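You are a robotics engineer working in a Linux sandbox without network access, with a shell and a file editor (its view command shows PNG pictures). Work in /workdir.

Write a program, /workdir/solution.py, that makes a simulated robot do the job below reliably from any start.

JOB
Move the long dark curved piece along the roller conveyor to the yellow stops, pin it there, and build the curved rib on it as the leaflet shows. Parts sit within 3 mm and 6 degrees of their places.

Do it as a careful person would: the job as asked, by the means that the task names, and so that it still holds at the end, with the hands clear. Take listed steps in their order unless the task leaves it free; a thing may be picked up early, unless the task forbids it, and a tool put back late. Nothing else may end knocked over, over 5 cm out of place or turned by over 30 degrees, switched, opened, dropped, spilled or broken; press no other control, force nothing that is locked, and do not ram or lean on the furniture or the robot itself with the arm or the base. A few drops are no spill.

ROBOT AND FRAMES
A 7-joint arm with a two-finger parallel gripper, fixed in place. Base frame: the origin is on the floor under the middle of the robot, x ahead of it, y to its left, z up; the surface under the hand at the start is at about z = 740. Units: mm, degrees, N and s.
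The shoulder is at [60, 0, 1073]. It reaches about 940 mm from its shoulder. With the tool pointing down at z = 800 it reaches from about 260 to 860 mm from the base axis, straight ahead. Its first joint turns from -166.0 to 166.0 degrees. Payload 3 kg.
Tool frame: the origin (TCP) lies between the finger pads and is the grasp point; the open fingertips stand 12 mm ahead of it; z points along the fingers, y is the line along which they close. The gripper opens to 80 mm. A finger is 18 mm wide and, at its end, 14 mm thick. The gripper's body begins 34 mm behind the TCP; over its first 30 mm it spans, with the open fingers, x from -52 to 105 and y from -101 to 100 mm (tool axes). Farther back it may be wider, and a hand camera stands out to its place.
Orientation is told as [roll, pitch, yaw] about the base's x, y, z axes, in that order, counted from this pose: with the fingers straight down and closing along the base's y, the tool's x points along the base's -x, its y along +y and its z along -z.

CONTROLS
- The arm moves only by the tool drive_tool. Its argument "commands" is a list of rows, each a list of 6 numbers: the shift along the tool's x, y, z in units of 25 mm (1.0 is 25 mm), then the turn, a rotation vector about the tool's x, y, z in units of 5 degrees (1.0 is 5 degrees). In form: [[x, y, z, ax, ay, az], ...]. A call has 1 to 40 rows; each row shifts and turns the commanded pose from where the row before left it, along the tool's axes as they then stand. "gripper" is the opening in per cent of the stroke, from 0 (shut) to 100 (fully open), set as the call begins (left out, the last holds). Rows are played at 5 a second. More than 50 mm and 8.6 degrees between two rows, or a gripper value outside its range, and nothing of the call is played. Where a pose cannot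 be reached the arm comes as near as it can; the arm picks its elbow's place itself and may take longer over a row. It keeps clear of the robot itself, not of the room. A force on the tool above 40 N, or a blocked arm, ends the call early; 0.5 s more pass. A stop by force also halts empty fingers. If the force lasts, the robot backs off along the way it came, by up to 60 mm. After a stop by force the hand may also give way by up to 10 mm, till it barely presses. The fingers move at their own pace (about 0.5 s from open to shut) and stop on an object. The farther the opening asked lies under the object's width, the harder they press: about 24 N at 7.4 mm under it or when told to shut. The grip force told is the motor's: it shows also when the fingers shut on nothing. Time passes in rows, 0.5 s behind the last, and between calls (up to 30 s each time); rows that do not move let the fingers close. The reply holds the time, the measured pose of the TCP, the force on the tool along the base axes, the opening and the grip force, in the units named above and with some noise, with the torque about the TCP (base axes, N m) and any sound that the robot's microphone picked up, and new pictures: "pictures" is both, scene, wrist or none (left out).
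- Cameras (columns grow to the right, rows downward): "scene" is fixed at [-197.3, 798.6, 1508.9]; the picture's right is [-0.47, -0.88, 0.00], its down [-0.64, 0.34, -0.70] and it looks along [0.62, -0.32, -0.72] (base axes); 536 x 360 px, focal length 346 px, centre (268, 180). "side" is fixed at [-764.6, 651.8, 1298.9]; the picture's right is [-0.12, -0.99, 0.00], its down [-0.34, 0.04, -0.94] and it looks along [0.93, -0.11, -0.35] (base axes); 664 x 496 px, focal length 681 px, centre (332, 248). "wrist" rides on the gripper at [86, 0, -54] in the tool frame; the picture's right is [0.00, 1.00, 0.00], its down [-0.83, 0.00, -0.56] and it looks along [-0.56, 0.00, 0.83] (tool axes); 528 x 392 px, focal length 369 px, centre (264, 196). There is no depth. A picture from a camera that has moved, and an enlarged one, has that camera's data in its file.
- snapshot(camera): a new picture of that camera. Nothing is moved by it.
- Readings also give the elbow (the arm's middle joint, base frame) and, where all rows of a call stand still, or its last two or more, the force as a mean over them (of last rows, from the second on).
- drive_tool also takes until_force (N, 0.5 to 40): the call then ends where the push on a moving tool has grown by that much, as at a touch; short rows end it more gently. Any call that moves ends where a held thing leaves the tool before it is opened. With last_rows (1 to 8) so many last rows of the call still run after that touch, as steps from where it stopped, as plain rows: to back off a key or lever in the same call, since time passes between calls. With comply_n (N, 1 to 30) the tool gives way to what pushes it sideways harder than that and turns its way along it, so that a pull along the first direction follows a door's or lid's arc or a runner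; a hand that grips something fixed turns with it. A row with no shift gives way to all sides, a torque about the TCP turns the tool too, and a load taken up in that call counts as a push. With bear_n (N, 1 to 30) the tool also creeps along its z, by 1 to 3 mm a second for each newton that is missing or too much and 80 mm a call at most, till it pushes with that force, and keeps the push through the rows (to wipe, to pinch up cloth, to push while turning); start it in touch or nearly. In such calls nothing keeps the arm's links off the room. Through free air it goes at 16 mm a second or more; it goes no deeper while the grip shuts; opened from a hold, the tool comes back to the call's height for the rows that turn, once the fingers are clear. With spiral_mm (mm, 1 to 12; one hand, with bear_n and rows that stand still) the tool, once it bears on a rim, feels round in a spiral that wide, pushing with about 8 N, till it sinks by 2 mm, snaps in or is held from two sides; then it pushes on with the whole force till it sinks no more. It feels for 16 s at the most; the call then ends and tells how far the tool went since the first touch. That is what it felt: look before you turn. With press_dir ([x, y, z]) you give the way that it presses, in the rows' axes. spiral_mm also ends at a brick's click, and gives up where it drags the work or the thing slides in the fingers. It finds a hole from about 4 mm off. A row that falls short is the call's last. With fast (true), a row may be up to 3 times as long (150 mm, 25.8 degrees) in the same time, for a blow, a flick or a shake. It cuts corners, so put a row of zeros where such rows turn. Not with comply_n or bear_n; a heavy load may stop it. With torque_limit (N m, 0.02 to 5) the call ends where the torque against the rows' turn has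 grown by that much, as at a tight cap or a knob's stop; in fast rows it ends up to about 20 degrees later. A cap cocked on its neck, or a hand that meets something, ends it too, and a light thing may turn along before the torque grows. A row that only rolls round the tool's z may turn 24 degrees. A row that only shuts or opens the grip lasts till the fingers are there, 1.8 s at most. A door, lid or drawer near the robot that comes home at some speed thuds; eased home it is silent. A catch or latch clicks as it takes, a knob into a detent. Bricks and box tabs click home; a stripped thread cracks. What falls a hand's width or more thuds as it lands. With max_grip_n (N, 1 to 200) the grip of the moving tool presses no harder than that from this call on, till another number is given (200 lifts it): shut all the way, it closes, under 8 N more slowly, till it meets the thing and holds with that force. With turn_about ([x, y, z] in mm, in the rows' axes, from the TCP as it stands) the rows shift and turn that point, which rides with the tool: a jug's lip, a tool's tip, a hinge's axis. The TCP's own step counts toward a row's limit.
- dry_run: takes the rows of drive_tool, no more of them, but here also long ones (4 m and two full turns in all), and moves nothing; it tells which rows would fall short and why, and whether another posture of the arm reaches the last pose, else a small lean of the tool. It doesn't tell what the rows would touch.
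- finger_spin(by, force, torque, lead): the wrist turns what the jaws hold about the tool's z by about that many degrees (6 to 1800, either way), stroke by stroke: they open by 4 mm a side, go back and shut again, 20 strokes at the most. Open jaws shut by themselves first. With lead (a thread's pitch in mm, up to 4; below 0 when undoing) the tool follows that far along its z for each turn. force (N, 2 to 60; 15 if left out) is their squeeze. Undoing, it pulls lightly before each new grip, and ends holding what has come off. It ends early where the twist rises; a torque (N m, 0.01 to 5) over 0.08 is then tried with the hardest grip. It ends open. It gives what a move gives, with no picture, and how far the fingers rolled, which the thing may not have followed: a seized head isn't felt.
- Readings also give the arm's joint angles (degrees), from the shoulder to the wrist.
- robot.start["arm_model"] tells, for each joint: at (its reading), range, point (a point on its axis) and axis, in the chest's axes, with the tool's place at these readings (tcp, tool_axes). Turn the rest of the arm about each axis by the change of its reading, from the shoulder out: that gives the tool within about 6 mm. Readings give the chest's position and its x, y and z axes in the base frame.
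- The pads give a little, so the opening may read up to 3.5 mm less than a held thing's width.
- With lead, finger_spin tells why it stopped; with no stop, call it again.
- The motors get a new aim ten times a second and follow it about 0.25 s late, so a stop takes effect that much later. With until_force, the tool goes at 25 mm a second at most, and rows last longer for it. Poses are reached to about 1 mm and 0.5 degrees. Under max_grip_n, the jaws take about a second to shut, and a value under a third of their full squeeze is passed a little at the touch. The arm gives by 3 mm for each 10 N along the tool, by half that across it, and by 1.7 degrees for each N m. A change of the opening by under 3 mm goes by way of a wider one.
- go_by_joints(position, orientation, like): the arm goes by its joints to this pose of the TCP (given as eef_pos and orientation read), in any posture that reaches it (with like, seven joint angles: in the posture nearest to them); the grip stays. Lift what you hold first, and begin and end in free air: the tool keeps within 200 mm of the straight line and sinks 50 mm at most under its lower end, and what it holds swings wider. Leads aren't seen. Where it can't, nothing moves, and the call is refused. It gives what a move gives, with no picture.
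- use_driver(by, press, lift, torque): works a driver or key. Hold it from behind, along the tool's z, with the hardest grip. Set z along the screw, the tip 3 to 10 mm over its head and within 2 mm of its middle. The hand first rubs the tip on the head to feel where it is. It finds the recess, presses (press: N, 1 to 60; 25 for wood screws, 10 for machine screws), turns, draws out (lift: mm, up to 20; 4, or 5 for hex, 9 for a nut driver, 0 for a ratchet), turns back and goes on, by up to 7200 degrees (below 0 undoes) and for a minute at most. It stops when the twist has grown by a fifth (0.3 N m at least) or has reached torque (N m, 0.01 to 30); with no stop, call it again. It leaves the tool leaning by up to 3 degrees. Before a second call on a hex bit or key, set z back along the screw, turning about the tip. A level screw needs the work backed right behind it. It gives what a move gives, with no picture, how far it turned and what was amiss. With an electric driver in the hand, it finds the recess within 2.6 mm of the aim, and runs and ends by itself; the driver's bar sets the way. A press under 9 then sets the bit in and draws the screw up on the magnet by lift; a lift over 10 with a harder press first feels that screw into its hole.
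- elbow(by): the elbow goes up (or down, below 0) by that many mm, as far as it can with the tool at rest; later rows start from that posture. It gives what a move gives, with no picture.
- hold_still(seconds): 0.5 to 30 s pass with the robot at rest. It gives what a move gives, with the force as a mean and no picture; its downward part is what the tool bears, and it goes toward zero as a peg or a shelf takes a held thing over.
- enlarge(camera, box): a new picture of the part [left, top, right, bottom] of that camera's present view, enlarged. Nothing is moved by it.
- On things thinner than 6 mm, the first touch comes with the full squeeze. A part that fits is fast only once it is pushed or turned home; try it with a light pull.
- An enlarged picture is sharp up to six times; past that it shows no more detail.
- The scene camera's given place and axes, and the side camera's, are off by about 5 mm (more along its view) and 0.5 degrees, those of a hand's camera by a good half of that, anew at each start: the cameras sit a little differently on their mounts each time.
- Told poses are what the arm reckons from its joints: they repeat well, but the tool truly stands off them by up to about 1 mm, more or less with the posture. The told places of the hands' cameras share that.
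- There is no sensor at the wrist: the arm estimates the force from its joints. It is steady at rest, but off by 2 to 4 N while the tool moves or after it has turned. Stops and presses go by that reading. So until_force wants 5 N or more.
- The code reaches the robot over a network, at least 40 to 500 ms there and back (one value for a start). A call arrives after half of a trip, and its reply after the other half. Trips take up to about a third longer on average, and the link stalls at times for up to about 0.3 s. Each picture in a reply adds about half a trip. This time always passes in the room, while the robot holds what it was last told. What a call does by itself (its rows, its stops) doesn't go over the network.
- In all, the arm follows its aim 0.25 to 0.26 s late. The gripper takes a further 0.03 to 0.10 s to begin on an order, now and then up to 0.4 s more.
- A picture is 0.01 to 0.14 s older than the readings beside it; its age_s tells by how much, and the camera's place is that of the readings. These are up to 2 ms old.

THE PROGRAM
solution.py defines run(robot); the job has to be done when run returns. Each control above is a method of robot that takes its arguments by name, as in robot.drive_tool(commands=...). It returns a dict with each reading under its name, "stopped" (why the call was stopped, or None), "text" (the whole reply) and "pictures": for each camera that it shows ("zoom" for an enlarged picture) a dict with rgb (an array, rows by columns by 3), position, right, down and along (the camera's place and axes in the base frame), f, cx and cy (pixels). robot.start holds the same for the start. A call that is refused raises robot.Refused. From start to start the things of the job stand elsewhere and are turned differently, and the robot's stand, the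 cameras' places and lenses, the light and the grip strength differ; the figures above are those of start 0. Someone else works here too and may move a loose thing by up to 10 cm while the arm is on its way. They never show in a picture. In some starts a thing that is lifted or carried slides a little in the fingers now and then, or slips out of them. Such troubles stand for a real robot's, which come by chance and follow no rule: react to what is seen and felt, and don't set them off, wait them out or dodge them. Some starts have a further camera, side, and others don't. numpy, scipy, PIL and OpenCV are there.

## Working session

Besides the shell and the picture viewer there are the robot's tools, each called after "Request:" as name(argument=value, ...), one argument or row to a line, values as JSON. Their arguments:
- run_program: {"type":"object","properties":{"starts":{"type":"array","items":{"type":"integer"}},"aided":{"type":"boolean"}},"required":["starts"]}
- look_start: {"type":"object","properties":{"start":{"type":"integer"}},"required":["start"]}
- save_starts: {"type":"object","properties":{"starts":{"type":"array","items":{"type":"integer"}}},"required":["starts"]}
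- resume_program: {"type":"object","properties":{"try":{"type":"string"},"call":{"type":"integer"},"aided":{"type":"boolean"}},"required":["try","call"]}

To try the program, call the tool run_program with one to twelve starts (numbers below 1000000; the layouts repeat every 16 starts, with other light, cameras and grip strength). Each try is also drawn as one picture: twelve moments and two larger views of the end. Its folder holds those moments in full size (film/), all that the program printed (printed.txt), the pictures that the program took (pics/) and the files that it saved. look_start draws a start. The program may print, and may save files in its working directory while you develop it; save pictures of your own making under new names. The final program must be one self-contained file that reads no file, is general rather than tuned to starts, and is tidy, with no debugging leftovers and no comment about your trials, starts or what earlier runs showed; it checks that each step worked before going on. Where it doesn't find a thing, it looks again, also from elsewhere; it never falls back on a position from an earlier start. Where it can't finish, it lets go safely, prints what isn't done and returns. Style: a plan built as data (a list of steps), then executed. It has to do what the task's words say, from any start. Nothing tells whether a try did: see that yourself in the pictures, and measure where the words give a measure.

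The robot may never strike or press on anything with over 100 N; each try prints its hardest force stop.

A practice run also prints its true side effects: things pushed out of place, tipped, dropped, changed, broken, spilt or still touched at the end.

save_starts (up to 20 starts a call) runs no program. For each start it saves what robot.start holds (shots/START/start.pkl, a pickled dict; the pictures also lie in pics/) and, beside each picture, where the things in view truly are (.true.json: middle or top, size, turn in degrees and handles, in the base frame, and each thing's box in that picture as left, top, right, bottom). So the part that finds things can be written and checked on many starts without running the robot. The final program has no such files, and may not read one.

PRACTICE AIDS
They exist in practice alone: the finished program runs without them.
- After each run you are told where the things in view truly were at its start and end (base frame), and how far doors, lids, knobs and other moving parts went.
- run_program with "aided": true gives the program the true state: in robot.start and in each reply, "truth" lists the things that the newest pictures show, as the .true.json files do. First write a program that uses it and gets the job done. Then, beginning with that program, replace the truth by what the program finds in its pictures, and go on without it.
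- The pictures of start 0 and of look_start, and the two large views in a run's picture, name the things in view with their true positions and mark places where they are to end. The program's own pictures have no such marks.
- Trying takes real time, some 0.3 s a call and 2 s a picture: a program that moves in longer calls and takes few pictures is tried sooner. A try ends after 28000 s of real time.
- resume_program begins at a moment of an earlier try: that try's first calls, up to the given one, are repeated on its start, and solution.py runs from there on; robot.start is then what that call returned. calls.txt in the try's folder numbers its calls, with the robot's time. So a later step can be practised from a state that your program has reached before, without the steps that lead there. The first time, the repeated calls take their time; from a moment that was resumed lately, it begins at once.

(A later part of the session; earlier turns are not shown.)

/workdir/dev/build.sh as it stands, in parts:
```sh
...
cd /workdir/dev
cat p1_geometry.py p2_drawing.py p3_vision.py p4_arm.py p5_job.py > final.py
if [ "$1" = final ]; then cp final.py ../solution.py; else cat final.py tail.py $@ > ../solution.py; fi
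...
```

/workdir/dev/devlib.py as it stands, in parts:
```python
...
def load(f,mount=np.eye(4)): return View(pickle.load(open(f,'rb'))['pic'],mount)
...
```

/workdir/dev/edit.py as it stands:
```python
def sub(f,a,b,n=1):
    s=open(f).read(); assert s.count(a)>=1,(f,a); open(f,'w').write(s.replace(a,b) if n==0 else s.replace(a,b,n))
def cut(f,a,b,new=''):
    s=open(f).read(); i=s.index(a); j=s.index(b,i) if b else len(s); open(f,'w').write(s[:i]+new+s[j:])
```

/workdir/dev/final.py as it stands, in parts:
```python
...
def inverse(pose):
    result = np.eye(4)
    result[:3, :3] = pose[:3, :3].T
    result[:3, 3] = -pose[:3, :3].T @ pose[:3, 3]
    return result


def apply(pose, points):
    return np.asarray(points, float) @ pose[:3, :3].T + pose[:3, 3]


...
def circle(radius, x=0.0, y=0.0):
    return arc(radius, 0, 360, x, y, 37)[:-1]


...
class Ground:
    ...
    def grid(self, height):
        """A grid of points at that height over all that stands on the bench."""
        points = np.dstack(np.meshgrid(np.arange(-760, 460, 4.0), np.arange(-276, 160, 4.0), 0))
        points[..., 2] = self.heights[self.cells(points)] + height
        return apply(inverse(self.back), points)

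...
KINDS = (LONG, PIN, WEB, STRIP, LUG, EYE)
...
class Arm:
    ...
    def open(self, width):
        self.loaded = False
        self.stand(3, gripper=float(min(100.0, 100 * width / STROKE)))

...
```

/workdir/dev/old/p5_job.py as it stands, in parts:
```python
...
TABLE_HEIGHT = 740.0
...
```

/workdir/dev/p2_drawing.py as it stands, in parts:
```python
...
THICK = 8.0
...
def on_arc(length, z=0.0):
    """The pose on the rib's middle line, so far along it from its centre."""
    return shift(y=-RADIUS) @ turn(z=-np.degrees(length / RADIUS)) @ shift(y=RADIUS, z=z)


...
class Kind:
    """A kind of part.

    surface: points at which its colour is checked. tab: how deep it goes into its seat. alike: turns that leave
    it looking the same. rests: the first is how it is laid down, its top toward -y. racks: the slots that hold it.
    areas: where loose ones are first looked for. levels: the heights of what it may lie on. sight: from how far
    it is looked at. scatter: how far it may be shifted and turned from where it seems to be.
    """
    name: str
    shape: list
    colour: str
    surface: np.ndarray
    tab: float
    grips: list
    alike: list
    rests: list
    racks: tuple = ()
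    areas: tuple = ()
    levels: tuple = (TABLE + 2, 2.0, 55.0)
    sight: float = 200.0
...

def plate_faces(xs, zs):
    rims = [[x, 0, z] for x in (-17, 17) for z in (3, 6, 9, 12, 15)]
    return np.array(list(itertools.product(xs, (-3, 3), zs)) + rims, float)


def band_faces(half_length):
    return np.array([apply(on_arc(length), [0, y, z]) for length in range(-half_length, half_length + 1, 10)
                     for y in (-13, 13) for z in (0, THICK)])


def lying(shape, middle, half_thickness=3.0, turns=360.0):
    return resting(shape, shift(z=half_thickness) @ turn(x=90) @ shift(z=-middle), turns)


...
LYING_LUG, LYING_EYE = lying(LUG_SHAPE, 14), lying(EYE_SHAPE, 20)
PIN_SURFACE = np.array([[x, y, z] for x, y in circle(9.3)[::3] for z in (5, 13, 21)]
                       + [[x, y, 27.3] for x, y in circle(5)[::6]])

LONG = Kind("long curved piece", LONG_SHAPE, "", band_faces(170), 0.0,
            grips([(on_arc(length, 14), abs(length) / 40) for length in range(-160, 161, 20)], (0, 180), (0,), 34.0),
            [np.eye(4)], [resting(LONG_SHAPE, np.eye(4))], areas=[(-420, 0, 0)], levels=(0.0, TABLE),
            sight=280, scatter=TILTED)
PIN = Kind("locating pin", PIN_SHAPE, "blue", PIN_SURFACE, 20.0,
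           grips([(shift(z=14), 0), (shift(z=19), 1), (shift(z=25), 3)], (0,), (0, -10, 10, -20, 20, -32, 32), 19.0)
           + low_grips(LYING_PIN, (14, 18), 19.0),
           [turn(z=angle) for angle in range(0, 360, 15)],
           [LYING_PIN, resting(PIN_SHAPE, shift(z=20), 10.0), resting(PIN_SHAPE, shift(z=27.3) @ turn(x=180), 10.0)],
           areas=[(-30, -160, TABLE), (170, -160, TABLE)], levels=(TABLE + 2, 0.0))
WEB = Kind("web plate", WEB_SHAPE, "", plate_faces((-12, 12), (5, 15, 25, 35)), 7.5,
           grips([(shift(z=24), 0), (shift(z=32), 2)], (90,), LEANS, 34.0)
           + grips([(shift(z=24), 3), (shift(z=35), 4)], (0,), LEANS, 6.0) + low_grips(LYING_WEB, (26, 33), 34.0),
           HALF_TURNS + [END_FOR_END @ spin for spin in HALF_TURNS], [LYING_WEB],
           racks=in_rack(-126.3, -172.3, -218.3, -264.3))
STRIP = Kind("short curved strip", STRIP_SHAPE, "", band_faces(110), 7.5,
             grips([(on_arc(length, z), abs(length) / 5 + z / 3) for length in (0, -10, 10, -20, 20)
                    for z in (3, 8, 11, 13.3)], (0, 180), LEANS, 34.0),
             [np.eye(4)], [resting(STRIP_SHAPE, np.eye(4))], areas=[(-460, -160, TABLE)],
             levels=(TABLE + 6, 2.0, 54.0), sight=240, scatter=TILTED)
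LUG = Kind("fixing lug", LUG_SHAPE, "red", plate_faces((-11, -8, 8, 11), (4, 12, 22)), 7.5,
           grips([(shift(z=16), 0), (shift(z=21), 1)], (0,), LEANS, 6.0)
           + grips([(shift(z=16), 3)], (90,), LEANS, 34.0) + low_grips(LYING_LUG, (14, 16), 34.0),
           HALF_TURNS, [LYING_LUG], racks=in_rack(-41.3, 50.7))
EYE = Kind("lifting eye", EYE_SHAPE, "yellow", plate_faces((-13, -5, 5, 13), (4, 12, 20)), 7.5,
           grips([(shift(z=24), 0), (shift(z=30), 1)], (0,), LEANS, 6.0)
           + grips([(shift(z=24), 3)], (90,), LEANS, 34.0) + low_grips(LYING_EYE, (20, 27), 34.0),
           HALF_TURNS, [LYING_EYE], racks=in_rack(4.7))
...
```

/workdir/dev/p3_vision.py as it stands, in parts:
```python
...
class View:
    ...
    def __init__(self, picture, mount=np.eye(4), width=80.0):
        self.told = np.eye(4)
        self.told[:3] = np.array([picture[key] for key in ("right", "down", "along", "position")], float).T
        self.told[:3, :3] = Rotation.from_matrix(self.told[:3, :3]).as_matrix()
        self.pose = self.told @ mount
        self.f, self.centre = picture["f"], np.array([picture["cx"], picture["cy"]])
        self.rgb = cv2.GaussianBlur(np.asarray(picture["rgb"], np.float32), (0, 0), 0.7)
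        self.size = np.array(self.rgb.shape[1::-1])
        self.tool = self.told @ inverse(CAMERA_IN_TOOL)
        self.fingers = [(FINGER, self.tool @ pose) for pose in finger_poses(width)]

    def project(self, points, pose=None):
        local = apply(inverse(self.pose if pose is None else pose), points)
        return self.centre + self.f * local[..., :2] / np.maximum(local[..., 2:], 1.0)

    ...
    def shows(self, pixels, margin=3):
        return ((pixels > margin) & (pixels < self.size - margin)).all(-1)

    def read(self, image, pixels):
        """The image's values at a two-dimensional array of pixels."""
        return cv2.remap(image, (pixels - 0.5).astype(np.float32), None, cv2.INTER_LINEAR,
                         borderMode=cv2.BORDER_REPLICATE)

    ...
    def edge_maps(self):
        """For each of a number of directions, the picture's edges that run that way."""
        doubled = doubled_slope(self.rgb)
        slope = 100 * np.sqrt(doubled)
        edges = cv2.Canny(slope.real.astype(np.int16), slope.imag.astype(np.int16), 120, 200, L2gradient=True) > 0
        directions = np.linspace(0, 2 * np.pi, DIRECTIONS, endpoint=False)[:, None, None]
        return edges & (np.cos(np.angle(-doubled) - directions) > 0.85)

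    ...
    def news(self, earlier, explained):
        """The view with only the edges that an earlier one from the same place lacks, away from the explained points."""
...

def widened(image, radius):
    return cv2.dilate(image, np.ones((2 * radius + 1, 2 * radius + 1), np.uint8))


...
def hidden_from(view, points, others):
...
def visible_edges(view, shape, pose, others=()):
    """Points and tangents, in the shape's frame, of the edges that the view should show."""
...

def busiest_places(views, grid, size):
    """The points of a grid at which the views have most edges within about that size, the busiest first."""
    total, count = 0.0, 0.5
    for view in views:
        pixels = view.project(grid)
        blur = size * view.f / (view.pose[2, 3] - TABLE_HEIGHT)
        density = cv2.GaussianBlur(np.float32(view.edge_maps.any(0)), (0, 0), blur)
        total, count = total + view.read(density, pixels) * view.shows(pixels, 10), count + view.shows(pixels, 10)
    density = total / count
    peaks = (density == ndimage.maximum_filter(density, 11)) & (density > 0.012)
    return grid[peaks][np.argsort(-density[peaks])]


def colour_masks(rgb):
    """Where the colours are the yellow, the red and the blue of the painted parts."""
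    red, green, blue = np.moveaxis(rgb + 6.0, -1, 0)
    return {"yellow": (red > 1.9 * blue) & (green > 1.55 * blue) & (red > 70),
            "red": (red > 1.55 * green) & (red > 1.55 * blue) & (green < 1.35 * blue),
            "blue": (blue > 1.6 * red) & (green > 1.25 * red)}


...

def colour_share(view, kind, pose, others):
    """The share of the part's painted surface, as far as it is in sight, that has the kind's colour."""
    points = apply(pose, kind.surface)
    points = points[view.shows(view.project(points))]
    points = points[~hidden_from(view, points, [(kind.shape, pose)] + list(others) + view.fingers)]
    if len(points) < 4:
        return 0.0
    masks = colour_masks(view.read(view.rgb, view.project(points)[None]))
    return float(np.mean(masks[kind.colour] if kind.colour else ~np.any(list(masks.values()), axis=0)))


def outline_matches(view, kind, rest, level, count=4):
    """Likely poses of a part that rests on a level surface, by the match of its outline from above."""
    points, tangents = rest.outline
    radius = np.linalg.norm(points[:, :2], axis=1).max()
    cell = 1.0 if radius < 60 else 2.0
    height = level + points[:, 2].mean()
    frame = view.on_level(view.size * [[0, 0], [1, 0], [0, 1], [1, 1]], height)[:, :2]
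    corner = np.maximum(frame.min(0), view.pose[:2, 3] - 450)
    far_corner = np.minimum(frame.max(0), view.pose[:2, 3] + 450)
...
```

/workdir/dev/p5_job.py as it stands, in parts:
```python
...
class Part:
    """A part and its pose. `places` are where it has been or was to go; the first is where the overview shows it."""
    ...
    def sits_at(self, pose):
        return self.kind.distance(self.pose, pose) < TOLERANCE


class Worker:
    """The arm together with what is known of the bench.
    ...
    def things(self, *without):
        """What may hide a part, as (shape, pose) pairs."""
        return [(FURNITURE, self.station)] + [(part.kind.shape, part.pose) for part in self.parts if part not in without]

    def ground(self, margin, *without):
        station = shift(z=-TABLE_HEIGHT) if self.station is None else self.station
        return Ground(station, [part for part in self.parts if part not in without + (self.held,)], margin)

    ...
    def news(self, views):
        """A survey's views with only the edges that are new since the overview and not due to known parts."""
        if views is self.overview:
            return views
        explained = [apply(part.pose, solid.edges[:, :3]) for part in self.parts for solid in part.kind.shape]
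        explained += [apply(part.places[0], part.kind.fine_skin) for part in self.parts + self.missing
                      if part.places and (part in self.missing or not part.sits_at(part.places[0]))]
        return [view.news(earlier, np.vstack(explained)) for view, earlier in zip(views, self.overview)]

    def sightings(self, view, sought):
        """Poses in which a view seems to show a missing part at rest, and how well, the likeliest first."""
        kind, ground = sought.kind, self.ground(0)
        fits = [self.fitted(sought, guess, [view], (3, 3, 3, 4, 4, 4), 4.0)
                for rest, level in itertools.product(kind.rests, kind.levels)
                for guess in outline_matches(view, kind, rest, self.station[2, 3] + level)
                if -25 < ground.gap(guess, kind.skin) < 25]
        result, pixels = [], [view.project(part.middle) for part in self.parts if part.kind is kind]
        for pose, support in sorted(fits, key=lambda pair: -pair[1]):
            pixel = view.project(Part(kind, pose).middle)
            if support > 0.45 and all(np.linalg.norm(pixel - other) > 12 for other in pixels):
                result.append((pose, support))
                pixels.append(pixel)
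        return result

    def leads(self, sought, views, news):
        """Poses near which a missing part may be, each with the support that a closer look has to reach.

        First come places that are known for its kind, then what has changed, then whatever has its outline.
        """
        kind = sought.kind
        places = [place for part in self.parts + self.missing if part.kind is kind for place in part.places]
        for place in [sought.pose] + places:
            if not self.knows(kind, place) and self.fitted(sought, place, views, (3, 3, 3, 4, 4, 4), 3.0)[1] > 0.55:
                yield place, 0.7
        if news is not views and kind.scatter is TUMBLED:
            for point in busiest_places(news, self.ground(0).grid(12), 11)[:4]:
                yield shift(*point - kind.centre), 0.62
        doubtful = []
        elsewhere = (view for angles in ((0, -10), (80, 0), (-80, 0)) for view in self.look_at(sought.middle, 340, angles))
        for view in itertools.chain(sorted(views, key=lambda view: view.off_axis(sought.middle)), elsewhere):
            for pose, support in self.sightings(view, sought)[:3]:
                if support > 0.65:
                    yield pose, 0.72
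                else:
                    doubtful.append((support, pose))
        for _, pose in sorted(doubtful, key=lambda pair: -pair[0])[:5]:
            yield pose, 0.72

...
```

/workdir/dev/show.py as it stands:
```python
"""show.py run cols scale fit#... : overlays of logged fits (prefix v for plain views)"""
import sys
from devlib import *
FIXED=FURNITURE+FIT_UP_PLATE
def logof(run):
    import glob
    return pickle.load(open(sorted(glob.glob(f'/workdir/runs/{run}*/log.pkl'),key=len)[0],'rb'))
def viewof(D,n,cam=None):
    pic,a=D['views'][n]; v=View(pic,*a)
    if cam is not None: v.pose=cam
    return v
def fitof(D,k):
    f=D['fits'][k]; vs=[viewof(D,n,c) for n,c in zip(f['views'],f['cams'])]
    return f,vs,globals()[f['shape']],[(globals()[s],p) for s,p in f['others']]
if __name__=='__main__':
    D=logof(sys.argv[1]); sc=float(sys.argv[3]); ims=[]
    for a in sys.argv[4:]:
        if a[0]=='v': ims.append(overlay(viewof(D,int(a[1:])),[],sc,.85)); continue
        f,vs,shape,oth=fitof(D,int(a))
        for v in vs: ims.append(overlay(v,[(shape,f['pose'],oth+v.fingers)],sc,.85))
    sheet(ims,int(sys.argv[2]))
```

View /workdir/t.png

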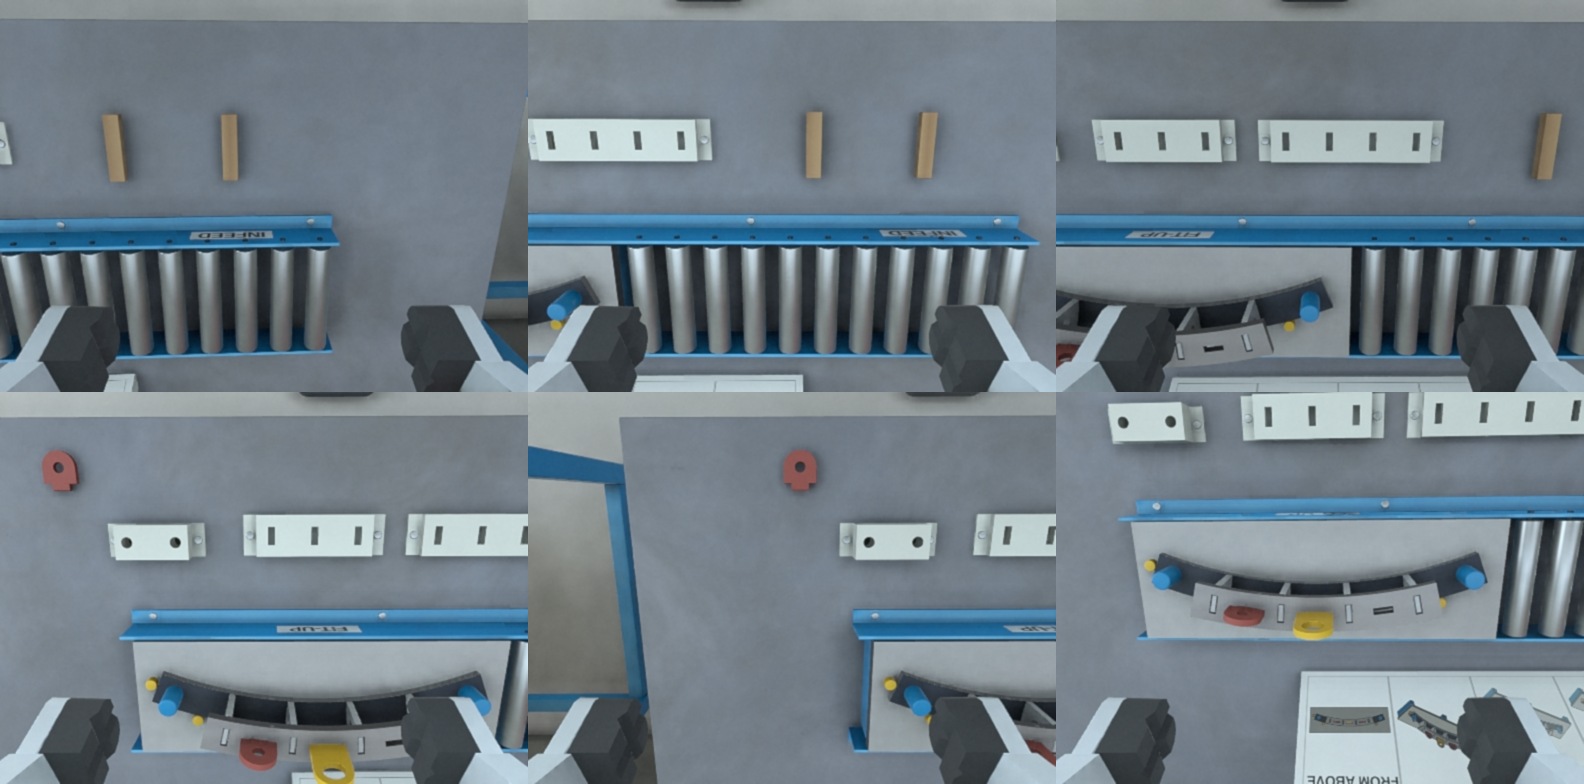

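```bash
cd /workdir/dev; python3 - <<'E'
from edit import *
f='p2_drawing.py'
cut(f,'def plate_faces','def lying','''def plate_core(xs, zs):
    return np.array(list(itertools.product(xs, [0], zs)), float)


def band_core(half_length):
    return np.array([apply(on_arc(length), [0, y, THICK / 2]) for length in range(-half_length, half_length + 1, 10)
                     for y in (-13, 13)])


''')
cut(f,'PIN_SURFACE =','LONG = Kind','''PIN_CORE = np.array([[x, y, z] for x, y in circle(6)[::6] for z in (4, 13, 23)])

''')
sub(f,'PIN_SURFACE','PIN_CORE',0); sub(f,'band_faces','band_core',0)
sub(f,'plate_faces((-12, 12), (5, 15, 25, 35))','plate_core((-13, -10, 10, 13), (4, 12, 20, 28, 36))')
sub(f,'plate_faces((-11, -8, 8, 11), (4, 12, 22))','plate_core((-12, -9, 9, 12), (4, 10, 16, 23))')
sub(f,'plate_faces((-13, -5, 5, 13), (4, 12, 20))','plate_core((-13.5, 13.5), (4, 12, 20, 28, 36))')
sub(f,'surface: points at which its colour is checked.','core: points well inside it.')
sub(f,'    surface: np.ndarray','    core: np.ndarray')
for g in ('p2_drawing.py','p3_vision.py','p5_job.py'): sub(g,'.surface','.core',0)
f='p3_vision.py'
sub(f,'self.rgb = cv2.GaussianBlur(np.asarray(picture["rgb"], np.float32), (0, 0), 0.7)','self.rgb = white_balanced(cv2.GaussianBlur(np.asarray(picture["rgb"], np.float32), (0, 0), 0.7))')
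sub(f,'def widened(','''def white_balanced(rgb):
    """The picture without the colour cast that its nearly grey pixels have."""
    pixels = rgb[::4, ::4].reshape(-1, 3) + 1
    greys = np.vstack([pixels[pixels.max(1) < 1.35 * pixels.min(1)], np.ones(3, np.float32)])
    return rgb / np.median(greys / greys.mean(1, keepdims=True), axis=0)


def widened(''')
cut(f,'def colour_share','def outline_matches','''def colour_share(view, kind, pose, others):
    """The share of the part, as far as it is in sight, that has the kind's colour."""
    points = apply(pose, kind.core)
    points = points[view.shows(view.project(points))]
    points = points[~hidden_from(view, points, list(others) + view.fingers)]
    if len(points) < 3:
        return 0.0
    masks = colour_masks(view.read(view.rgb, view.project(points)[None]))
    return float(np.mean(masks[kind.colour] if kind.colour else ~np.any(list(masks.values()), axis=0)))


''')
E
cat > a7.py <<'E'
# colour ratios at core points for all good logged fits
import glob
from show import *
K={'LONG_SHAPE':LONG,'PIN_SHAPE':PIN,'WEB_SHAPE':WEB,'STRIP_SHAPE':STRIP,'LUG_SHAPE':LUG,'EYE_SHAPE':EYE}
rows=collections.defaultdict(list)
for run in sorted(glob.glob('/workdir/runs/02[2-6]_*/log.pkl')):
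    D=pickle.load(open(run,'rb')); cache={}
    for k,f in enumerate(D['fits']):
        if f['support']<0.8 or f['shape'] not in K: continue
        kind=K[f['shape']]; oth=[(globals()[s],p) for s,p in f['others']]
        for n,c in zip(f['views'],f['cams']):
            if n not in cache: cache[n]=viewof(D,n)
            v=cache[n]; v.pose=c
            p=apply(f['pose'],kind.core); p=p[v.shows(v.project(p))]; p=p[~hidden_from(v,p,oth+v.fingers)]
            if len(p)<3: 
                if len(f['views'])==1: print('few',run,k,kind.name,len(p))
                continue
            c=v.read(v.rgb,v.project(p)[None])[0]+6
            rows[kind.name].append((np.median(c[:,0]/c[:,1]),np.median(c[:,0]/c[:,2]),np.median(c[:,1]/c[:,2]),np.median(c[:,0]),colour_share(v,kind,f['pose'],oth),run[14:25],k,n))
for name,r in rows.items():
    a=np.array([x[:5] for x in r]); print(name,len(r)); print(np.percentile(a,[0,1,5,50,95,99,100],axis=0).round(2).T)
    print([x[5:]+(round(x[4],2),) for x in r if x[4]<0.7][:14])
E
python3 a7.py
```

```text
few /workdir/runs/022_start1/log.pkl 129 web plate 0
few /workdir/runs/022_start1/log.pkl 131 web plate 0
few /workdir/runs/022_start1/log.pkl 277 web plate 0
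few /workdir/runs/022_start1/log.pkl 279 web plate 0
few /workdir/runs/022_start1/log.pkl 416 web plate 0
few /workdir/runs/022_start1/log.pkl 417 web plate 0
few /workdir/runs/022_start1/log.pkl 538 web plate 0
few /workdir/runs/022_start1/log.pkl 539 web plate 0
few /workdir/runs/022_start1/log.pkl 540 web plate 0
few /workdir/runs/022_start2/log.pkl 243 web plate 0
few /workdir/runs/022_start2/log.pkl 270 web plate 0
few /workdir/runs/022_start2/log.pkl 284 web plate 0
few /workdir/runs/022_start2/log.pkl 286 web plate 0
few /workdir/runs/022_start3/log.pkl 73 web plate 0
few /workdir/runs/022_start3/log.pkl 84 web plate 0
few /workdir/runs/022_start3/log.pkl 101 web plate 0
few /workdir/runs/022_start3/log.pkl 103 web plate 2
few /workdir/runs/022_start3/log.pkl 113 web plate 0
few /workdir/runs/022_start3/log.pkl 200 web plate 0
few /workdir/runs/022_start3/log.pkl 214 web plate 0
few /workdir/runs/022_start3/log.pkl 234 web plate 0
few /workdir/runs/022_start3/log.pkl 245 web plate 0
few /workdir/runs/022_start3/log.pkl 316 web plate 0
few /workdir/runs/022_start3/log.pkl 324 web plate 0
few /workdir/runs/022_start3/log.pkl 353 web plate 0
few /workdir/runs/022_start4/log.pkl 743 locating pin 0
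few /workdir/runs/022_start7/log.pkl 135 web plate 0
few /workdir/runs/022_start7/log.pkl 137 web plate 0
few /workdir/runs/022_start7/log.pkl 138 web plate 0
few /workdir/runs/022_start7/log.pkl 153 web plate 0
few /workdir/runs/022_start7/log.pkl 178 web plate 0
few /workdir/runs/022_start7/log.pkl 250 web plate 0
few /workdir/runs/022_start7/log.pkl 256 web plate 0
few /workdir/runs/022_start7/log.pkl 277 web plate 0
few /workdir/runs/022_start7/log.pkl 312 web plate 0
few /workdir/runs/022_start7/log.pkl 406 web plate 0
few /workdir/runs/022_start7/log.pkl 432 web plate 0
few /workdir/runs/022_start7/log.pkl 522 web plate 0
few /workdir/runs/022_start7/log.pkl 557 web plate 0
few /workdir/runs/022_start7/log.pkl 558 web plate 0
few /workdir/runs/022_start7/log.pkl 648 web plate 0
few /workdir/runs/022_start7/log.pkl 690 web plate 0
few /workdir/runs/022_start9/log.pkl 52 web plate 0
few /workdir/runs/022_start9/log.pkl 92 web plate 0
few /workdir/runs/022_start9/log.pkl 118 web plate 0
few /workdir/runs/022_start9/log.pkl 161 web plate 0
few /workdir/runs/022_start9/log.pkl 182 web plate 0
few /workdir/runs/022_start9/log.pkl 222 web plate 0
few /workdir/runs/022_start9/log.pkl 246 web plate 0
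few /workdir/runs/022_start9/log.pkl 289 web plate 0
few /workdir/runs/022_start9/log.pkl 306 web plate 0
few /workdir/runs/022_start9/log.pkl 342 web plate 0
few /workdir/runs/022_start9/log.pkl 373 web plate 0
few /workdir/runs/022_start9/log.pkl 410 web plate 0
long curved piece 229
[[  0.92   0.93   0.94   0.96   0.98   0.99   1.03]
 [  0.82   0.83   0.84   0.89   0.92   0.94   1.07]
 [  0.88   0.89   0.89   0.92   0.94   0.96   1.04]
 [ 31.44  36.97  43.74  57.6   67.38  71.05 184.26]
 [  0.96   0.96   1.     1.     1.     1.     1.  ]]
[]
locating pin 405
[[ 0.25  0.26  0.28  0.33  0.49  0.53  0.59]
 [ 0.18  0.19  0.2   0.24  0.37  0.4   0.47]
 [ 0.68  0.69  0.69  0.73  0.76  0.76  0.81]
 [18.7  21.22 22.77 31.12 68.   73.68 79.16]
 [ 0.78  0.88  1.    1.    1.    1.    1.  ]]
[]
web plate 349
[[2.8000e-01 9.8000e-01 9.9000e-01 1.0000e+00 1.0100e+00 1.0200e+00
  1.0800e+00]
 [2.0000e-01 9.8000e-01 9.9000e-01 1.0200e+00 1.0500e+00 1.0600e+00
  1.2600e+00]
 [7.3000e-01 9.9000e-01 1.0000e+00 1.0200e+00 1.0500e+00 1.0600e+00
  1.1700e+00]
 [2.0220e+01 6.8460e+01 9.8340e+01 1.3240e+02 1.8597e+02 2.0016e+02
  2.2722e+02]
 [0.0000e+00 1.0000e+00 1.0000e+00 1.0000e+00 1.0000e+00 1.0000e+00
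  1.0000e+00]]
[('022_start2/', 212, 97, 0.0), ('022_start2/', 355, 160, 0.0)]
short curved strip 93
[[  1.01   1.01   1.01   1.03   1.05   1.05   1.06]
 [  1.02   1.02   1.02   1.07   1.1    1.1    1.1 ]
 [  1.     1.     1.01   1.04   1.05   1.06   1.06]
 [ 86.51  86.92 104.79 142.08 171.36 175.27 175.97]
 [  0.97   1.     1.     1.     1.     1.     1.  ]]
[]
fixing lug 236
[[  1.36   1.76   1.82   1.9    1.96   1.97   1.97]
 [  1.43   1.88   1.98   2.13   2.24   2.33   2.37]
 [  1.05   1.07   1.08   1.12   1.16   1.19   1.21]
 [ 71.24  80.41  86.61 128.21 174.21 182.78 196.81]
 [  0.5    0.87   1.     1.     1.     1.     1.  ]]
[('026_start4/', 184, 99, 0.5), ('026_start4/', 184, 101, 0.6)]
lifting eye 126
[[  1.2    1.2    1.21   1.25   1.29   1.3    1.31]
 [  2.08   2.1    2.51   3.38   4.55   4.69   4.72]
 [  1.67   1.68   2.05   2.66   3.58   3.67   3.69]
 [130.18 133.24 138.71 181.14 221.12 251.47 254.08]
 [  1.     1.     1.     1.     1.     1.     1.  ]]
[]
```

```bash
cd /workdir/dev; cat a6.py; echo ------; cat cases.py; echo ------; cat c6.py
```

```text
"""a6.py run : drops with true landing places in the station frame"""
from show import *
import glob,sys,re
np.set_printoptions(precision=0,suppress=True,linewidth=200)
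for r in sorted(glob.glob('/workdir/runs/%s_*'%sys.argv[1])):
    D=pickle.load(open(r+'/log.pkl','rb'))
    S=[s['station'] for n,s in D['states'] if s['station'] is not None]
    if not S: continue
    F=lambda p: apply(inverse(S[0]),p)
    C=D['calls']
    for i,c in enumerate(C):
        if c['stopped'] and 'left the tool' in c['stopped']:
            prev=C[i-1]
            held=min(prev.get('truth') or [dict(centre=[0,0,0],name='?')],key=lambda t:np.linalg.norm(np.array(t['centre'])-prev['eef_pos']))
            before=[np.array(t['centre']) for cc in C[max(0,i-40):i] for t in cc.get('truth') or [] if t['name']==held['name']]
            land=None
            for cc in C[i:i+8]:
                for t in cc.get('truth') or []:
                    if t['name']==held['name'] and min(np.linalg.norm(b-t['centre']) for b in before)>1.5: land=(F(t['centre']),t['tilt'])
            print(r.split('/')[-1],i,held['name'],'from',F(prev['eef_pos']),'to',F(c['eef_pos']),c['stopped'][11:18],'dt',round(c['t']-prev['t'],1),'grip',prev['finger_force'],'land',land, [l for l in c['text'].splitlines() if 'sound' in l or 'thud' in l])
------
from show import *
import glob
np.set_printoptions(precision=1,suppress=True,linewidth=200)
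KN={k.name:k for k in KINDS}
def allcases(runs=('025',)):
    for run in runs:
        for r in sorted(glob.glob(f'/workdir/runs/{run}_*')):
            D=pickle.load(open(r+'/log.pkl','rb'))
            for i,c in enumerate(D.get('cases',[])): yield r.split('/')[-1],i,D,c
if __name__=='__main__':
    for n,(r,i,D,c) in enumerate(allcases()):
        S=inverse(c['after']['state']['station']); t=c['truth']
        print(n,r,i,c['kind'],'from',apply(S,c['at'][:3,3]).round(),'->',t and (apply(S,t['centre']).round(),t['tilt']),len(c['close']))
------
from c4 import *
import collections
R=collections.defaultdict(list)
for n,(r,i,D,c) in enumerate(allcases()):
    st=c['after']['state']; now=[(KN[k],p) for k,p in st['parts']]; S=st['station']
    B=[viewof(D,b) for b in c['after']['views']]
    for k,p in now:
        oth=[(FURNITURE,S)]+[(k2.shape,p2) for k2,p2 in now if p2 is not p]
        q,s=fit_pose(k.shape,p,B,(1,1,1,1,1,1),oth,2.0,shift(*apply(p,k.centre)))
        z=apply(inverse(S),p[:3,3])[2]
        R[k.name,z>-10].append((round(s,2),round(float(k.distance(p,q)),1),n))
for k,v in R.items(): print(k,len(v),sorted(v)[:5],'med',np.median([x[0] for x in v]),sorted(v,key=lambda x:-x[1])[:3])
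```

```bash
cd /workdir/dev; python3 - <<'E'
from edit import *
f='p3_vision.py'
sub(f,'(red > 1.55 * green) & (red > 1.55 * blue)','(red > 1.5 * green) & (red > 1.5 * blue)')
cut(f,'def busiest_places','def colour_masks','''def busiest_places(views, colour, grid, size):
    """The points of a grid at which the views have most edges within about that size, the busiest first.

    With a colour, only edges beside that colour count.
    """
    total, count = 0.0, 0.5
    for view in views:
        pixels, edges = view.project(grid), np.float32(view.edge_maps.any(0))
        if colour:
            edges *= widened(np.uint8(colour_masks(view.rgb)[colour]), 3)
        density = cv2.GaussianBlur(edges, (0, 0), size * view.f / (view.pose[2, 3] - TABLE_HEIGHT))
        total, count = total + view.read(density, pixels) * view.shows(pixels, 10), count + view.shows(pixels, 10)
    density = total / count
    peaks = (density == ndimage.maximum_filter(density, 11)) & (density > (0.005 if colour else 0.012))
    return grid[peaks][np.argsort(-density[peaks])]


''')
f='p5_job.py'
sub(f,'busiest_places(news, self','busiest_places(news, kind.colour, self')
cut(f,'        explained = [apply(part.pose, solid','    def sightings','''        gone = [apply(part.places[0], part.kind.fine_skin) for part in self.parts + self.missing
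                if part.places and (part in self.missing or not part.sits_at(part.places[0]))]
        result = []
        for view, earlier in zip(views, self.overview):
            known = [apply(part.pose, visible_edges(view, part.kind.shape, part.pose, self.things(part))[0])
                     for part in self.parts]
            result.append(view.news(earlier, np.vstack(gone + known)))
        return result

''')
E
cat > off.py <<'E'
"""offline Worker from a logged state"""
from show import *
import glob
for _f in ('p4_arm.py','p5_job.py'): exec(open('/workdir/dev/'+_f).read())
np.set_printoptions(precision=1,suppress=True,linewidth=200)
KN={k.name:k for k in KINDS}
class FakeArm:
    width=80.0
    def reaches(self,*t): return True
def worker(D,st):
    w=Worker.__new__(Worker); w.arm=FakeArm(); w.arm.mount=st['mount']; w.station=st['station']; w.held=w.in_hand=None
    w.parts=[Part(KN[k],p) for k,p in st['parts']]; w.missing=[Part(KN[k],p) for k,p in st['missing']]
    for p,pl in zip(w.parts+w.missing,st.get('places',[])): p.places=list(pl)
    w.overview=[viewof(D,n) for n in st.get('overview',[])]
    w.done={k:None if i is None else w.parts[i] for k,i in st['done'].items()}
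    return w
E
cat > a8.py <<'E'
from off import *
import time
for run in sys.argv[1:]:
    D=logof(run)
    for s in D['surveys'][1:]:
        w=worker(D,s['state']); V=[viewof(D,n) for n in s['views']]
        t=time.time(); N=w.news(V); t=time.time()-t
        for m in w.missing:
            ex=[e for e in D['exams'] if e['far']==s['views'] and e['out'][1]>0.62]
            print(run,m.kind.name,'true',[apply(inverse(w.station)@e['out'][0],m.kind.centre).round() for e in ex],'leads',apply(inverse(w.station),busiest_places(N,m.kind.colour,w.ground(0).grid(12),11)[:5]).round().tolist(),round(t,1))
E
python3 a8.py 026_start4 026_start9
grep -n "GRASP fixing lug at \[ *270" -A22 /workdir/runs/026_start4/printed.txt | cut -c1-260
```

```text
026_start4 web plate true [array([-218.,  -90.,  -42.])] leads [[-204.0, -96.0, -36.0], [-28.0, -0.0, 12.0], [-60.0, 140.0, -36.0], [132.0, -4.0, 20.0], [28.0, -4.0, 12.0]] 1.1
026_start4 web plate true [array([-211., -228.,  -44.])] leads [[-228.0, -220.0, -36.0], [80.0, 12.0, 20.0], [16.0, 20.0, 20.0], [-48.0, 24.0, 20.0], [132.0, -0.0, 20.0]] 1.0
026_start4 fixing lug true [array([ -41., -159.,  -23.]), array([66., 16., 77.])] leads [[76.0, 16.0, 68.0], [68.0, 120.0, -36.0], [-24.0, 92.0, -33.0], [12.0, 56.0, 12.0], [144.0, 84.0, -33.0]] 0.9
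026_start4 fixing lug true [array([66., 16., 77.])] leads [[76.0, 16.0, 68.0], [68.0, 120.0, -36.0], [-24.0, 92.0, -33.0], [12.0, 56.0, 12.0]] 1.0
026_start4 fixing lug true [array([ -41., -159.,  -24.])] leads [[72.0, 16.0, 68.0]] 1.0
026_start4 fixing lug true [array([ 44., -81., -42.])] leads [[44.0, -88.0, -36.0], [72.0, 16.0, 68.0]] 1.0
026_start4 fixing lug true [array([ 18., -79., -42.])] leads [[20.0, -88.0, -36.0]] 0.9
026_start4 fixing lug true [array([ 270., -225.,  -45.])] leads [[264.0, -228.0, -36.0], [72.0, 16.0, 68.0]] 1.0
026_start4 lifting eye true [array([  57., -118.,  -38.])] leads [[64.0, -128.0, -36.0]] 1.0
026_start4 lifting eye true [array([ 0., 28., 77.])] leads [[8.0, 36.0, 68.0], [-44.0, 136.0, -36.0], [-8.0, 136.0, -36.0]] 1.0
026_start9 locating pin true [array([158., -46.,  20.])] leads [[160.0, -44.0, 12.0], [212.0, -20.0, -36.0], [-264.0, -60.0, -33.0], [-476.0, 44.0, 12.0], [-480.0, 80.0, -33.0]] 0.9
026_start9 locating pin true [array([-174., -228.,  -38.])] leads [[-172.0, -240.0, -36.0], [148.0, -4.0, 12.0], [-124.0, -60.0, -33.0], [-160.0, -60.0, -33.0], [-516.0, 44.0, 12.0]] 0.9
026_start9 web plate true [array([  0., -90., -43.])] leads [[-24.0, -100.0, -36.0], [-128.0, -4.0, 20.0], [128.0, -4.0, 20.0], [0.0, 12.0, 20.0], [-64.0, 8.0, 20.0]] 0.9
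026_start9 web plate true [array([-230., -120.,  -19.])] leads [[-228.0, -116.0, -36.0], [8.0, 20.0, 20.0], [76.0, 8.0, 20.0], [124.0, 0.0, 20.0], [-128.0, 0.0, 20.0]] 0.9
026_start9 web plate true [array([  89., -228.,  -45.])] leads [[72.0, -224.0, -36.0], [-52.0, 16.0, 20.0], [72.0, 12.0, 20.0], [12.0, 16.0, 20.0], [120.0, 0.0, 20.0]] 0.9
026_start9 fixing lug true [array([ 49., -85., -30.])] leads [[48.0, -88.0, -36.0], [68.0, 16.0, 68.0], [72.0, 56.0, 12.0], [84.0, 88.0, -33.0]] 0.9
026_start9 fixing lug true [array([ 175., -220.,  -45.])] leads [[172.0, -208.0, -36.0], [60.0, 16.0, 68.0], [72.0, 56.0, 12.0]] 0.9
026_start9 fixing lug true [array([ 150., -228.,  -45.])] leads [[148.0, -232.0, -36.0], [68.0, 16.0, 68.0], [76.0, 56.0, 12.0]] 0.9
026_start9 fixing lug true [array([ 150., -228.,  -45.])] leads [[148.0, -228.0, -36.0], [68.0, 16.0, 68.0], [76.0, 56.0, 12.0], [80.0, 92.0, -33.0]] 0.9
026_start9 fixing lug true [array([ 150., -228.,  -45.])] leads [[152.0, -220.0, -36.0], [68.0, 16.0, 68.0], [76.0, 60.0, 12.0], [80.0, 92.0, -33.0]] 0.9
026_start9 fixing lug true [array([ 151., -228.,  -45.])] leads [[148.0, -232.0, -36.0], [68.0, 16.0, 68.0], [76.0, 60.0, 12.0], [80.0, 92.0, -33.0]] 1.0
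026_start9 fixing lug true [array([ 150., -228.,  -45.])] leads [[148.0, -232.0, -36.0], [68.0, 16.0, 68.0], [72.0, 60.0, 12.0], [72.0, 92.0, -33.0]] 1.0
026_start9 fixing lug true [array([ 151., -227.,  -45.])] leads [[148.0, -232.0, -36.0], [60.0, 16.0, 68.0], [64.0, 56.0, 12.0], [56.0, 92.0, -33.0]] 1.0
026_start9 fixing lug true [array([ 150., -226.,  -45.])] leads [[148.0, -232.0, -36.0], [68.0, 16.0, 68.0], [72.0, 56.0, 12.0]] 1.0
026_start9 lifting eye true [array([  3., -36.,   3.])] leads [[20.0, -36.0, 12.0]] 1.0
026_start9 lifting eye true [array([ 270., -229.,  -45.])] leads [[268.0, -248.0, -36.0]] 1.0
702:   GRASP fixing lug at [ 270.57 -211.35  -45.     89.98   -2.01   -2.01] grip [  0.    12.79  17.02 -31.3   31.3   85.99] w 34.0 cost 4.0 play 14.0 feel True
703-  c433 t1048 [ 248.   -253.73   63.26] lean 5.0 yaw -0.1 st 429 w 48.0 f [ 2.2 -3.4  3.4]  
704-  c434 t1051 [ 269.66 -228.3    17.76] lean 50.3 yaw 38.3 st 410 w 48.0 f [ 2.2 -3.8  6.8]  
705-  c435 t1052 [ 269.45 -228.23   17.76] lean 50.2 yaw 38.3 st 410 w 48.0 f [ 2.3 -3.9  7.3]  
706-   fit#226 LUG_SHAPE v[145] sup 0.99 at [ 270.46 -211.23  -44.9    89.98   -2.13   -2.13] moved [-0.01  0.19  0.1   0.    0.   -0.15]
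707-  c436 t1053 [ 269.73 -228.65    8.16] lean 50.2 yaw 38.4 st 413 w 48.0 f [ 2.3 -5.1  7.5]  
708-  c437 t1058 [ 269.52 -227.31  -33.34] lean 49.8 yaw 38.2 st 432 w 48.0 f [-0.6  1.6  0.6] stopped in row 24: the force on the tool changed b 
709-  c438 t1060 [ 269.38 -227.45  -32.24] lean 49.8 yaw 38.2 st 431 w 48.0 f [-0.2  0.9 -2.4]  
710-  c439 t1061 [ 269.38 -227.31  -32.34] lean 49.8 yaw 38.2 st 431 w 33.4 f [-0.4  1.3 -3.2]  
711-  c440 t1062 [ 269.31 -226.1   -17.34] lean 49.8 yaw 38.1 st 425 w 33.4 f [-0.6 -0.2 -3.1]  
712-  c441 t1068 [ 13.28 -42.95  91.76] lean 41.6 yaw 153.0 st 435 w 33.4 f [-0.6 -1.1  3.8]  out of reach, approached as far as the arm can: row 24 (row 24: joint 2, 7 at its end (1 is at the shoulder); short by 13.0 mm and 7.0 degrees)
713-  c442 t1069 [ 11.59 -41.54  92.46] lean 41.5 yaw 153.2 st 436 w 33.4 f [-0.1 -2.   2.2]  out of reach, approached as far as the arm can: row 1 (row 1: joint 2, 7 at its end (1 is at the shoulder); short by 11.0 mm and 6.0 degrees)
714-!! trouble: the arm did not arrive (blocked or out of reach)
715-lug 2: the arm did not arrive (blocked or out of reach)
716-  c443 t1070 [ 11.73 -41.68 122.56] lean 41.5 yaw 153.2 st 430 w 33.4 f [-0.4 -1.8  0.1]  
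717-  c444 t1075 [ 270.58 -229.22    7.66] lean 45.2 yaw 41.3 st 418 w 33.4 f [-0.4  0.2 -0.9]  
718-  c445 t1081 [ 270.79 -228.86  -32.34] lean 45.2 yaw 41.4 st 434 w 33.4 f [-2.1  0.6  0.8] stopped in row 24: the force on the tool changed b 
719-  c446 t1082 [ 270.79 -228.86  -32.34] lean 45.2 yaw 41.4 st 434 w 45.4 f [-1.5  0.9  0.1]  
720-  c447 t1084 [ 270.08 -229.43   17.96] lean 45.1 yaw 41.3 st 414 w 45.4 f [-0.4  0.7 -2.2]  
721-SKIP lug 2
722-== lifting eye (call 541, cpu 129)
723-   GRASP lifting eye at [   4.7 -159.5  -37.3   -0.    -0.    90. ] grip [ 0.  0. 24.  0. -0.  0.] w 6.0 cost 0.0 play 14.0 feel False
724-  c448 t1086 [ 270.08 -229.43   17.86] lean 45.2 yaw 41.3 st 414 w 20.4 f [-0.8  1.1 -2.1]  
```

```bash
cd /workdir/dev; python3 - <<'E'
from off import *
s=pickle.load(open('/workdir/shots/4/start.pkl','rb'))
import json
m=s['arm_model']; print(json.dumps(m,default=lambda a:np.round(a,3).tolist())[:2500])
D=logof('026_start4')
for i in range(433,444): print(i,D['calls'][i]['joint angles'],D['calls'][i]['elbow'])
E
grep -n "== lug 2" -A400 /workdir/runs/026_start9/printed.txt | grep "GRASP\|dry_run\|!!\|EXAM" | cut -c1-200 | uniq -c -f1 | head -50
```

```text
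{"at": [76.5, -22.35, 5.79, 148.44, 2.72, 53.82, 80.24], "range": [[-164.0, 164.0], [-99.0, 99.0], [-164.0, 164.0], [6.0, 174.0], [-164.0, 164.0], [-33.0, 179.0], [-209.0, 119.0]], "point": [[60.0, 0.0, 0.0], [60.0, 0.0, 0.0], [32.0, -116.8, 292.3], [41.6, -41.1, 323.5], [98.4, 313.1, 163.4], [98.4, 313.1, 163.4], [113.3, 399.8, 56.4]], "axis": [[0.0, 0.0, 1.0], [-0.9724, 0.2334, 0.0], [-0.0888, -0.3697, 0.9249], [-0.9892, 0.1415, -0.0384], [0.1367, 0.7957, -0.5901], [-0.9856, 0.1693, 0.0], [0.0, 0.0002, -1.0]], "slides": [false, false, false, false, false, false, false], "tcp": [113.3, 399.8, -43.6], "tool_axes": [[-1.0, -0.0002, 0.0], [-0.0002, 1.0, 0.0002], [0.0, 0.0002, -1.0]]}
433 [28.6, 19.3, -22.8, 133.7, 17.2, 24.3, -12.1] [230.0, 56.1, 1346.0]
434 [-22.4, 30.6, 22.7, 126.0, 113.9, 26.3, -156.9] [281.9, -56.8, 1306.1]
435 [-22.3, 30.6, 22.7, 126.0, 113.8, 26.2, -156.8] [281.9, -56.8, 1306.1]
436 [-22.0, 32.1, 22.1, 125.3, 114.7, 26.5, -158.3] [286.9, -57.9, 1300.1]
437 [-20.0, 38.4, 19.7, 121.8, 117.4, 27.5, -163.0] [311.0, -61.9, 1273.1]
438 [-20.0, 38.2, 19.7, 121.9, 117.4, 27.5, -162.9] [310.0, -62.1, 1272.9]
439 [-20.0, 38.2, 19.7, 121.9, 117.4, 27.4, -162.9] [311.0, -61.9, 1272.9]
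440 [-20.2, 36.0, 20.2, 123.0, 116.4, 27.0, -160.8] [303.1, -59.0, 1282.9]
441 [112.1, 98.8, -85.2, 128.9, 138.8, 76.4, -208.5] [18.8, 319.1, 1018.1]
442 [112.3, 98.9, -85.3, 128.7, 138.7, 76.1, -208.7] [17.9, 319.0, 1017.9]
443 [112.1, 96.4, -88.4, 129.3, 134.8, 77.2, -208.5] [18.0, 322.0, 1035.9]
      1 542-   GRASP fixing lug at [  50.7 -159.5  -37.3    0.     0.    90. ] grip [ 0.  0. 21.  0. 12.  0.] w 6.0 cost 2.2 play 14.0 feel False
      1 555-!! trouble: the part has slipped out of the hand
      1 590-   EXAM#9 fixing lug guess [ 48. -92. -50.] -> [ 49. -73. -24.  90.  87. -56.] tilt 117 sup 0.91 views 3 true err 0.4 tilt 117
      1 591-   GRASP fixing lug at [ 49.39 -72.99 -23.77  90.48  87.36 -55.78] grip [ -6.92   0.01  13.8  164.8   -2.28 -68.41] w 7.1 cost 6.6 play 14.0 feel False
      1 633-   EXAM#10 fixing lug guess [-64.   4.   6.] -> [-64.   6.   6.   2.   3.  48.] tilt 3 sup 0.00 views 3 true err 139.1 tilt 0
      1 645-   EXAM#11 fixing lug guess [ 160. -208.  -50.] -> [ 177. -207.  -45.   90.   -9.   -9.] tilt 90 sup 0.96 views 3 true err 0.6 tilt 90
      1 646-   GRASP fixing lug at [ 177.48 -206.9   -45.     89.67   -8.98   -8.98] grip [ -0.23   9.5   13.56 -70.94  66.63  66.63] w 34.7 cost 8.5 play 14.0 feel True
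      1 678-   EXAM#12 fixing lug guess [ 150. -214.  -46.] -> [ 150. -214.  -45.   90.   -1.   -2.] tilt 90 sup 0.91 views 1 true err 0.8 tilt 90
      1 679-   GRASP fixing lug at [ 150.18 -214.1   -45.24   89.91   -1.07   -2.18] grip [ -0.     9.72  13.59 -68.77  70.39  71.34] w 34.4 cost 8.3 play 14.0 feel True
      1 692-!! trouble: the fixing lug cannot be gripped as it lies
      1 715-   EXAM#13 fixing lug guess [ 151. -214.  -45.] -> [ 151. -215.  -45.   90.    0.   -1.] tilt 90 sup 0.95 views 1 true err 0.8 tilt 90
      1 716-   GRASP fixing lug at [ 150.53 -214.62  -45.19   89.76    0.35   -0.57] grip [ -0.09   9.63  13.62 -69.49  68.91  69.91] w 34.1 cost 8.3 play 14.0 feel True
      1 748-   EXAM#14 fixing lug guess [ 151. -213.  -45.] -> [ 150. -215.  -45.   90.    1.   -0.] tilt 90 sup 0.94 views 1 true err 1.0 tilt 90
      1 749-   GRASP fixing lug at [ 150.05 -214.79  -45.1    89.95    0.7    -0.2 ] grip [ -0.12   9.59  13.59 -69.83  68.72  69.47] w 34.1 cost 8.2 play 14.0 feel True
      1 781-   EXAM#15 fixing lug guess [ 151. -214.  -46.] -> [ 151. -214.  -45.   90.    1.   -0.] tilt 90 sup 0.95 views 1 true err 0.7 tilt 90
      1 782-   GRASP fixing lug at [ 150.67 -213.96  -45.41   90.15    0.51   -0.09] grip [ -0.09   9.94  13.55 -69.81  68.99  69.28] w 34.1 cost 8.3 play 14.0 feel True
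      1 795-!! trouble: the fixing lug cannot be gripped as it lies
      1 818-   EXAM#16 fixing lug guess [ 151. -214.  -46.] -> [ 150. -214.  -45.   90.    0.   -1.] tilt 90 sup 0.95 views 1 true err 0.4 tilt 90
      1 819-   GRASP fixing lug at [ 150.45 -214.02  -45.24   89.85    0.09   -0.69] grip [ -0.06   9.71  13.6  -69.37  69.2   69.98] w 34.1 cost 8.3 play 14.0 feel True
      1 852-   EXAM#17 fixing lug guess [ 151. -213.  -45.] -> [ 151. -213.  -45.   90.    0.   -0.] tilt 90 sup 0.93 views 1 true err 0.6 tilt 90
      1 853-   GRASP fixing lug at [ 150.66 -213.2   -45.3    89.92    0.34   -0.12] grip [ -0.06   9.78  13.59 -69.52  68.96  69.42] w 34.1 cost 8.1 play 14.0 feel True
      1 885-   EXAM#18 fixing lug guess [ 150. -213.  -46.] -> [ 150. -213.  -45.   90.    1.   -0.] tilt 90 sup 0.93 views 1 true err 0.6 tilt 90
      1 886-   GRASP fixing lug at [ 150.17 -212.84  -45.32   89.86    0.59   -0.22] grip [ -0.1    9.79  13.6  -69.68  68.74  69.53] w 34.1 cost 8.2 play 14.0 feel True
      1 899-!! trouble: the fixing lug cannot be gripped as it lies
      1 904-   GRASP lifting eye at [   4.7 -159.5  -37.3    0.     0.    90. ] grip [ 0.  0. 24.  0. 12.  0.] w 6.0 cost 1.2 play 14.0 feel False
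      1 920-!! trouble: the part has slipped out of the hand
      1 951-   EXAM#19 lifting eye guess [ 16. -40.  -9.] -> [-18. -35.   3.  71.  67.  67.] tilt 90 sup 0.94 views 3 true err 0.6 tilt 90
      1 952-   GRASP lifting eye at [-18.49 -34.85   3.    70.66  67.09  67.09] grip [  0.09   9.83  22.01 -89.98   2.32   2.32] w 57.9 cost 8.3 play 14.0 feel True
      1 983-   EXAM#20 lifting eye guess [ 270. -207.  -45.] -> [ 270. -208.  -45.   90.    0.   -0.] tilt 90 sup 0.96 views 1 true err 0.6 tilt 90
      1 984-   GRASP lifting eye at [ 270.26 -208.02  -45.24   89.88    0.07   -0.06] grip [  0.    12.79  23.02 -31.3   31.3   85.99] w 34.0 cost 4.0 play 14.0 feel True
```

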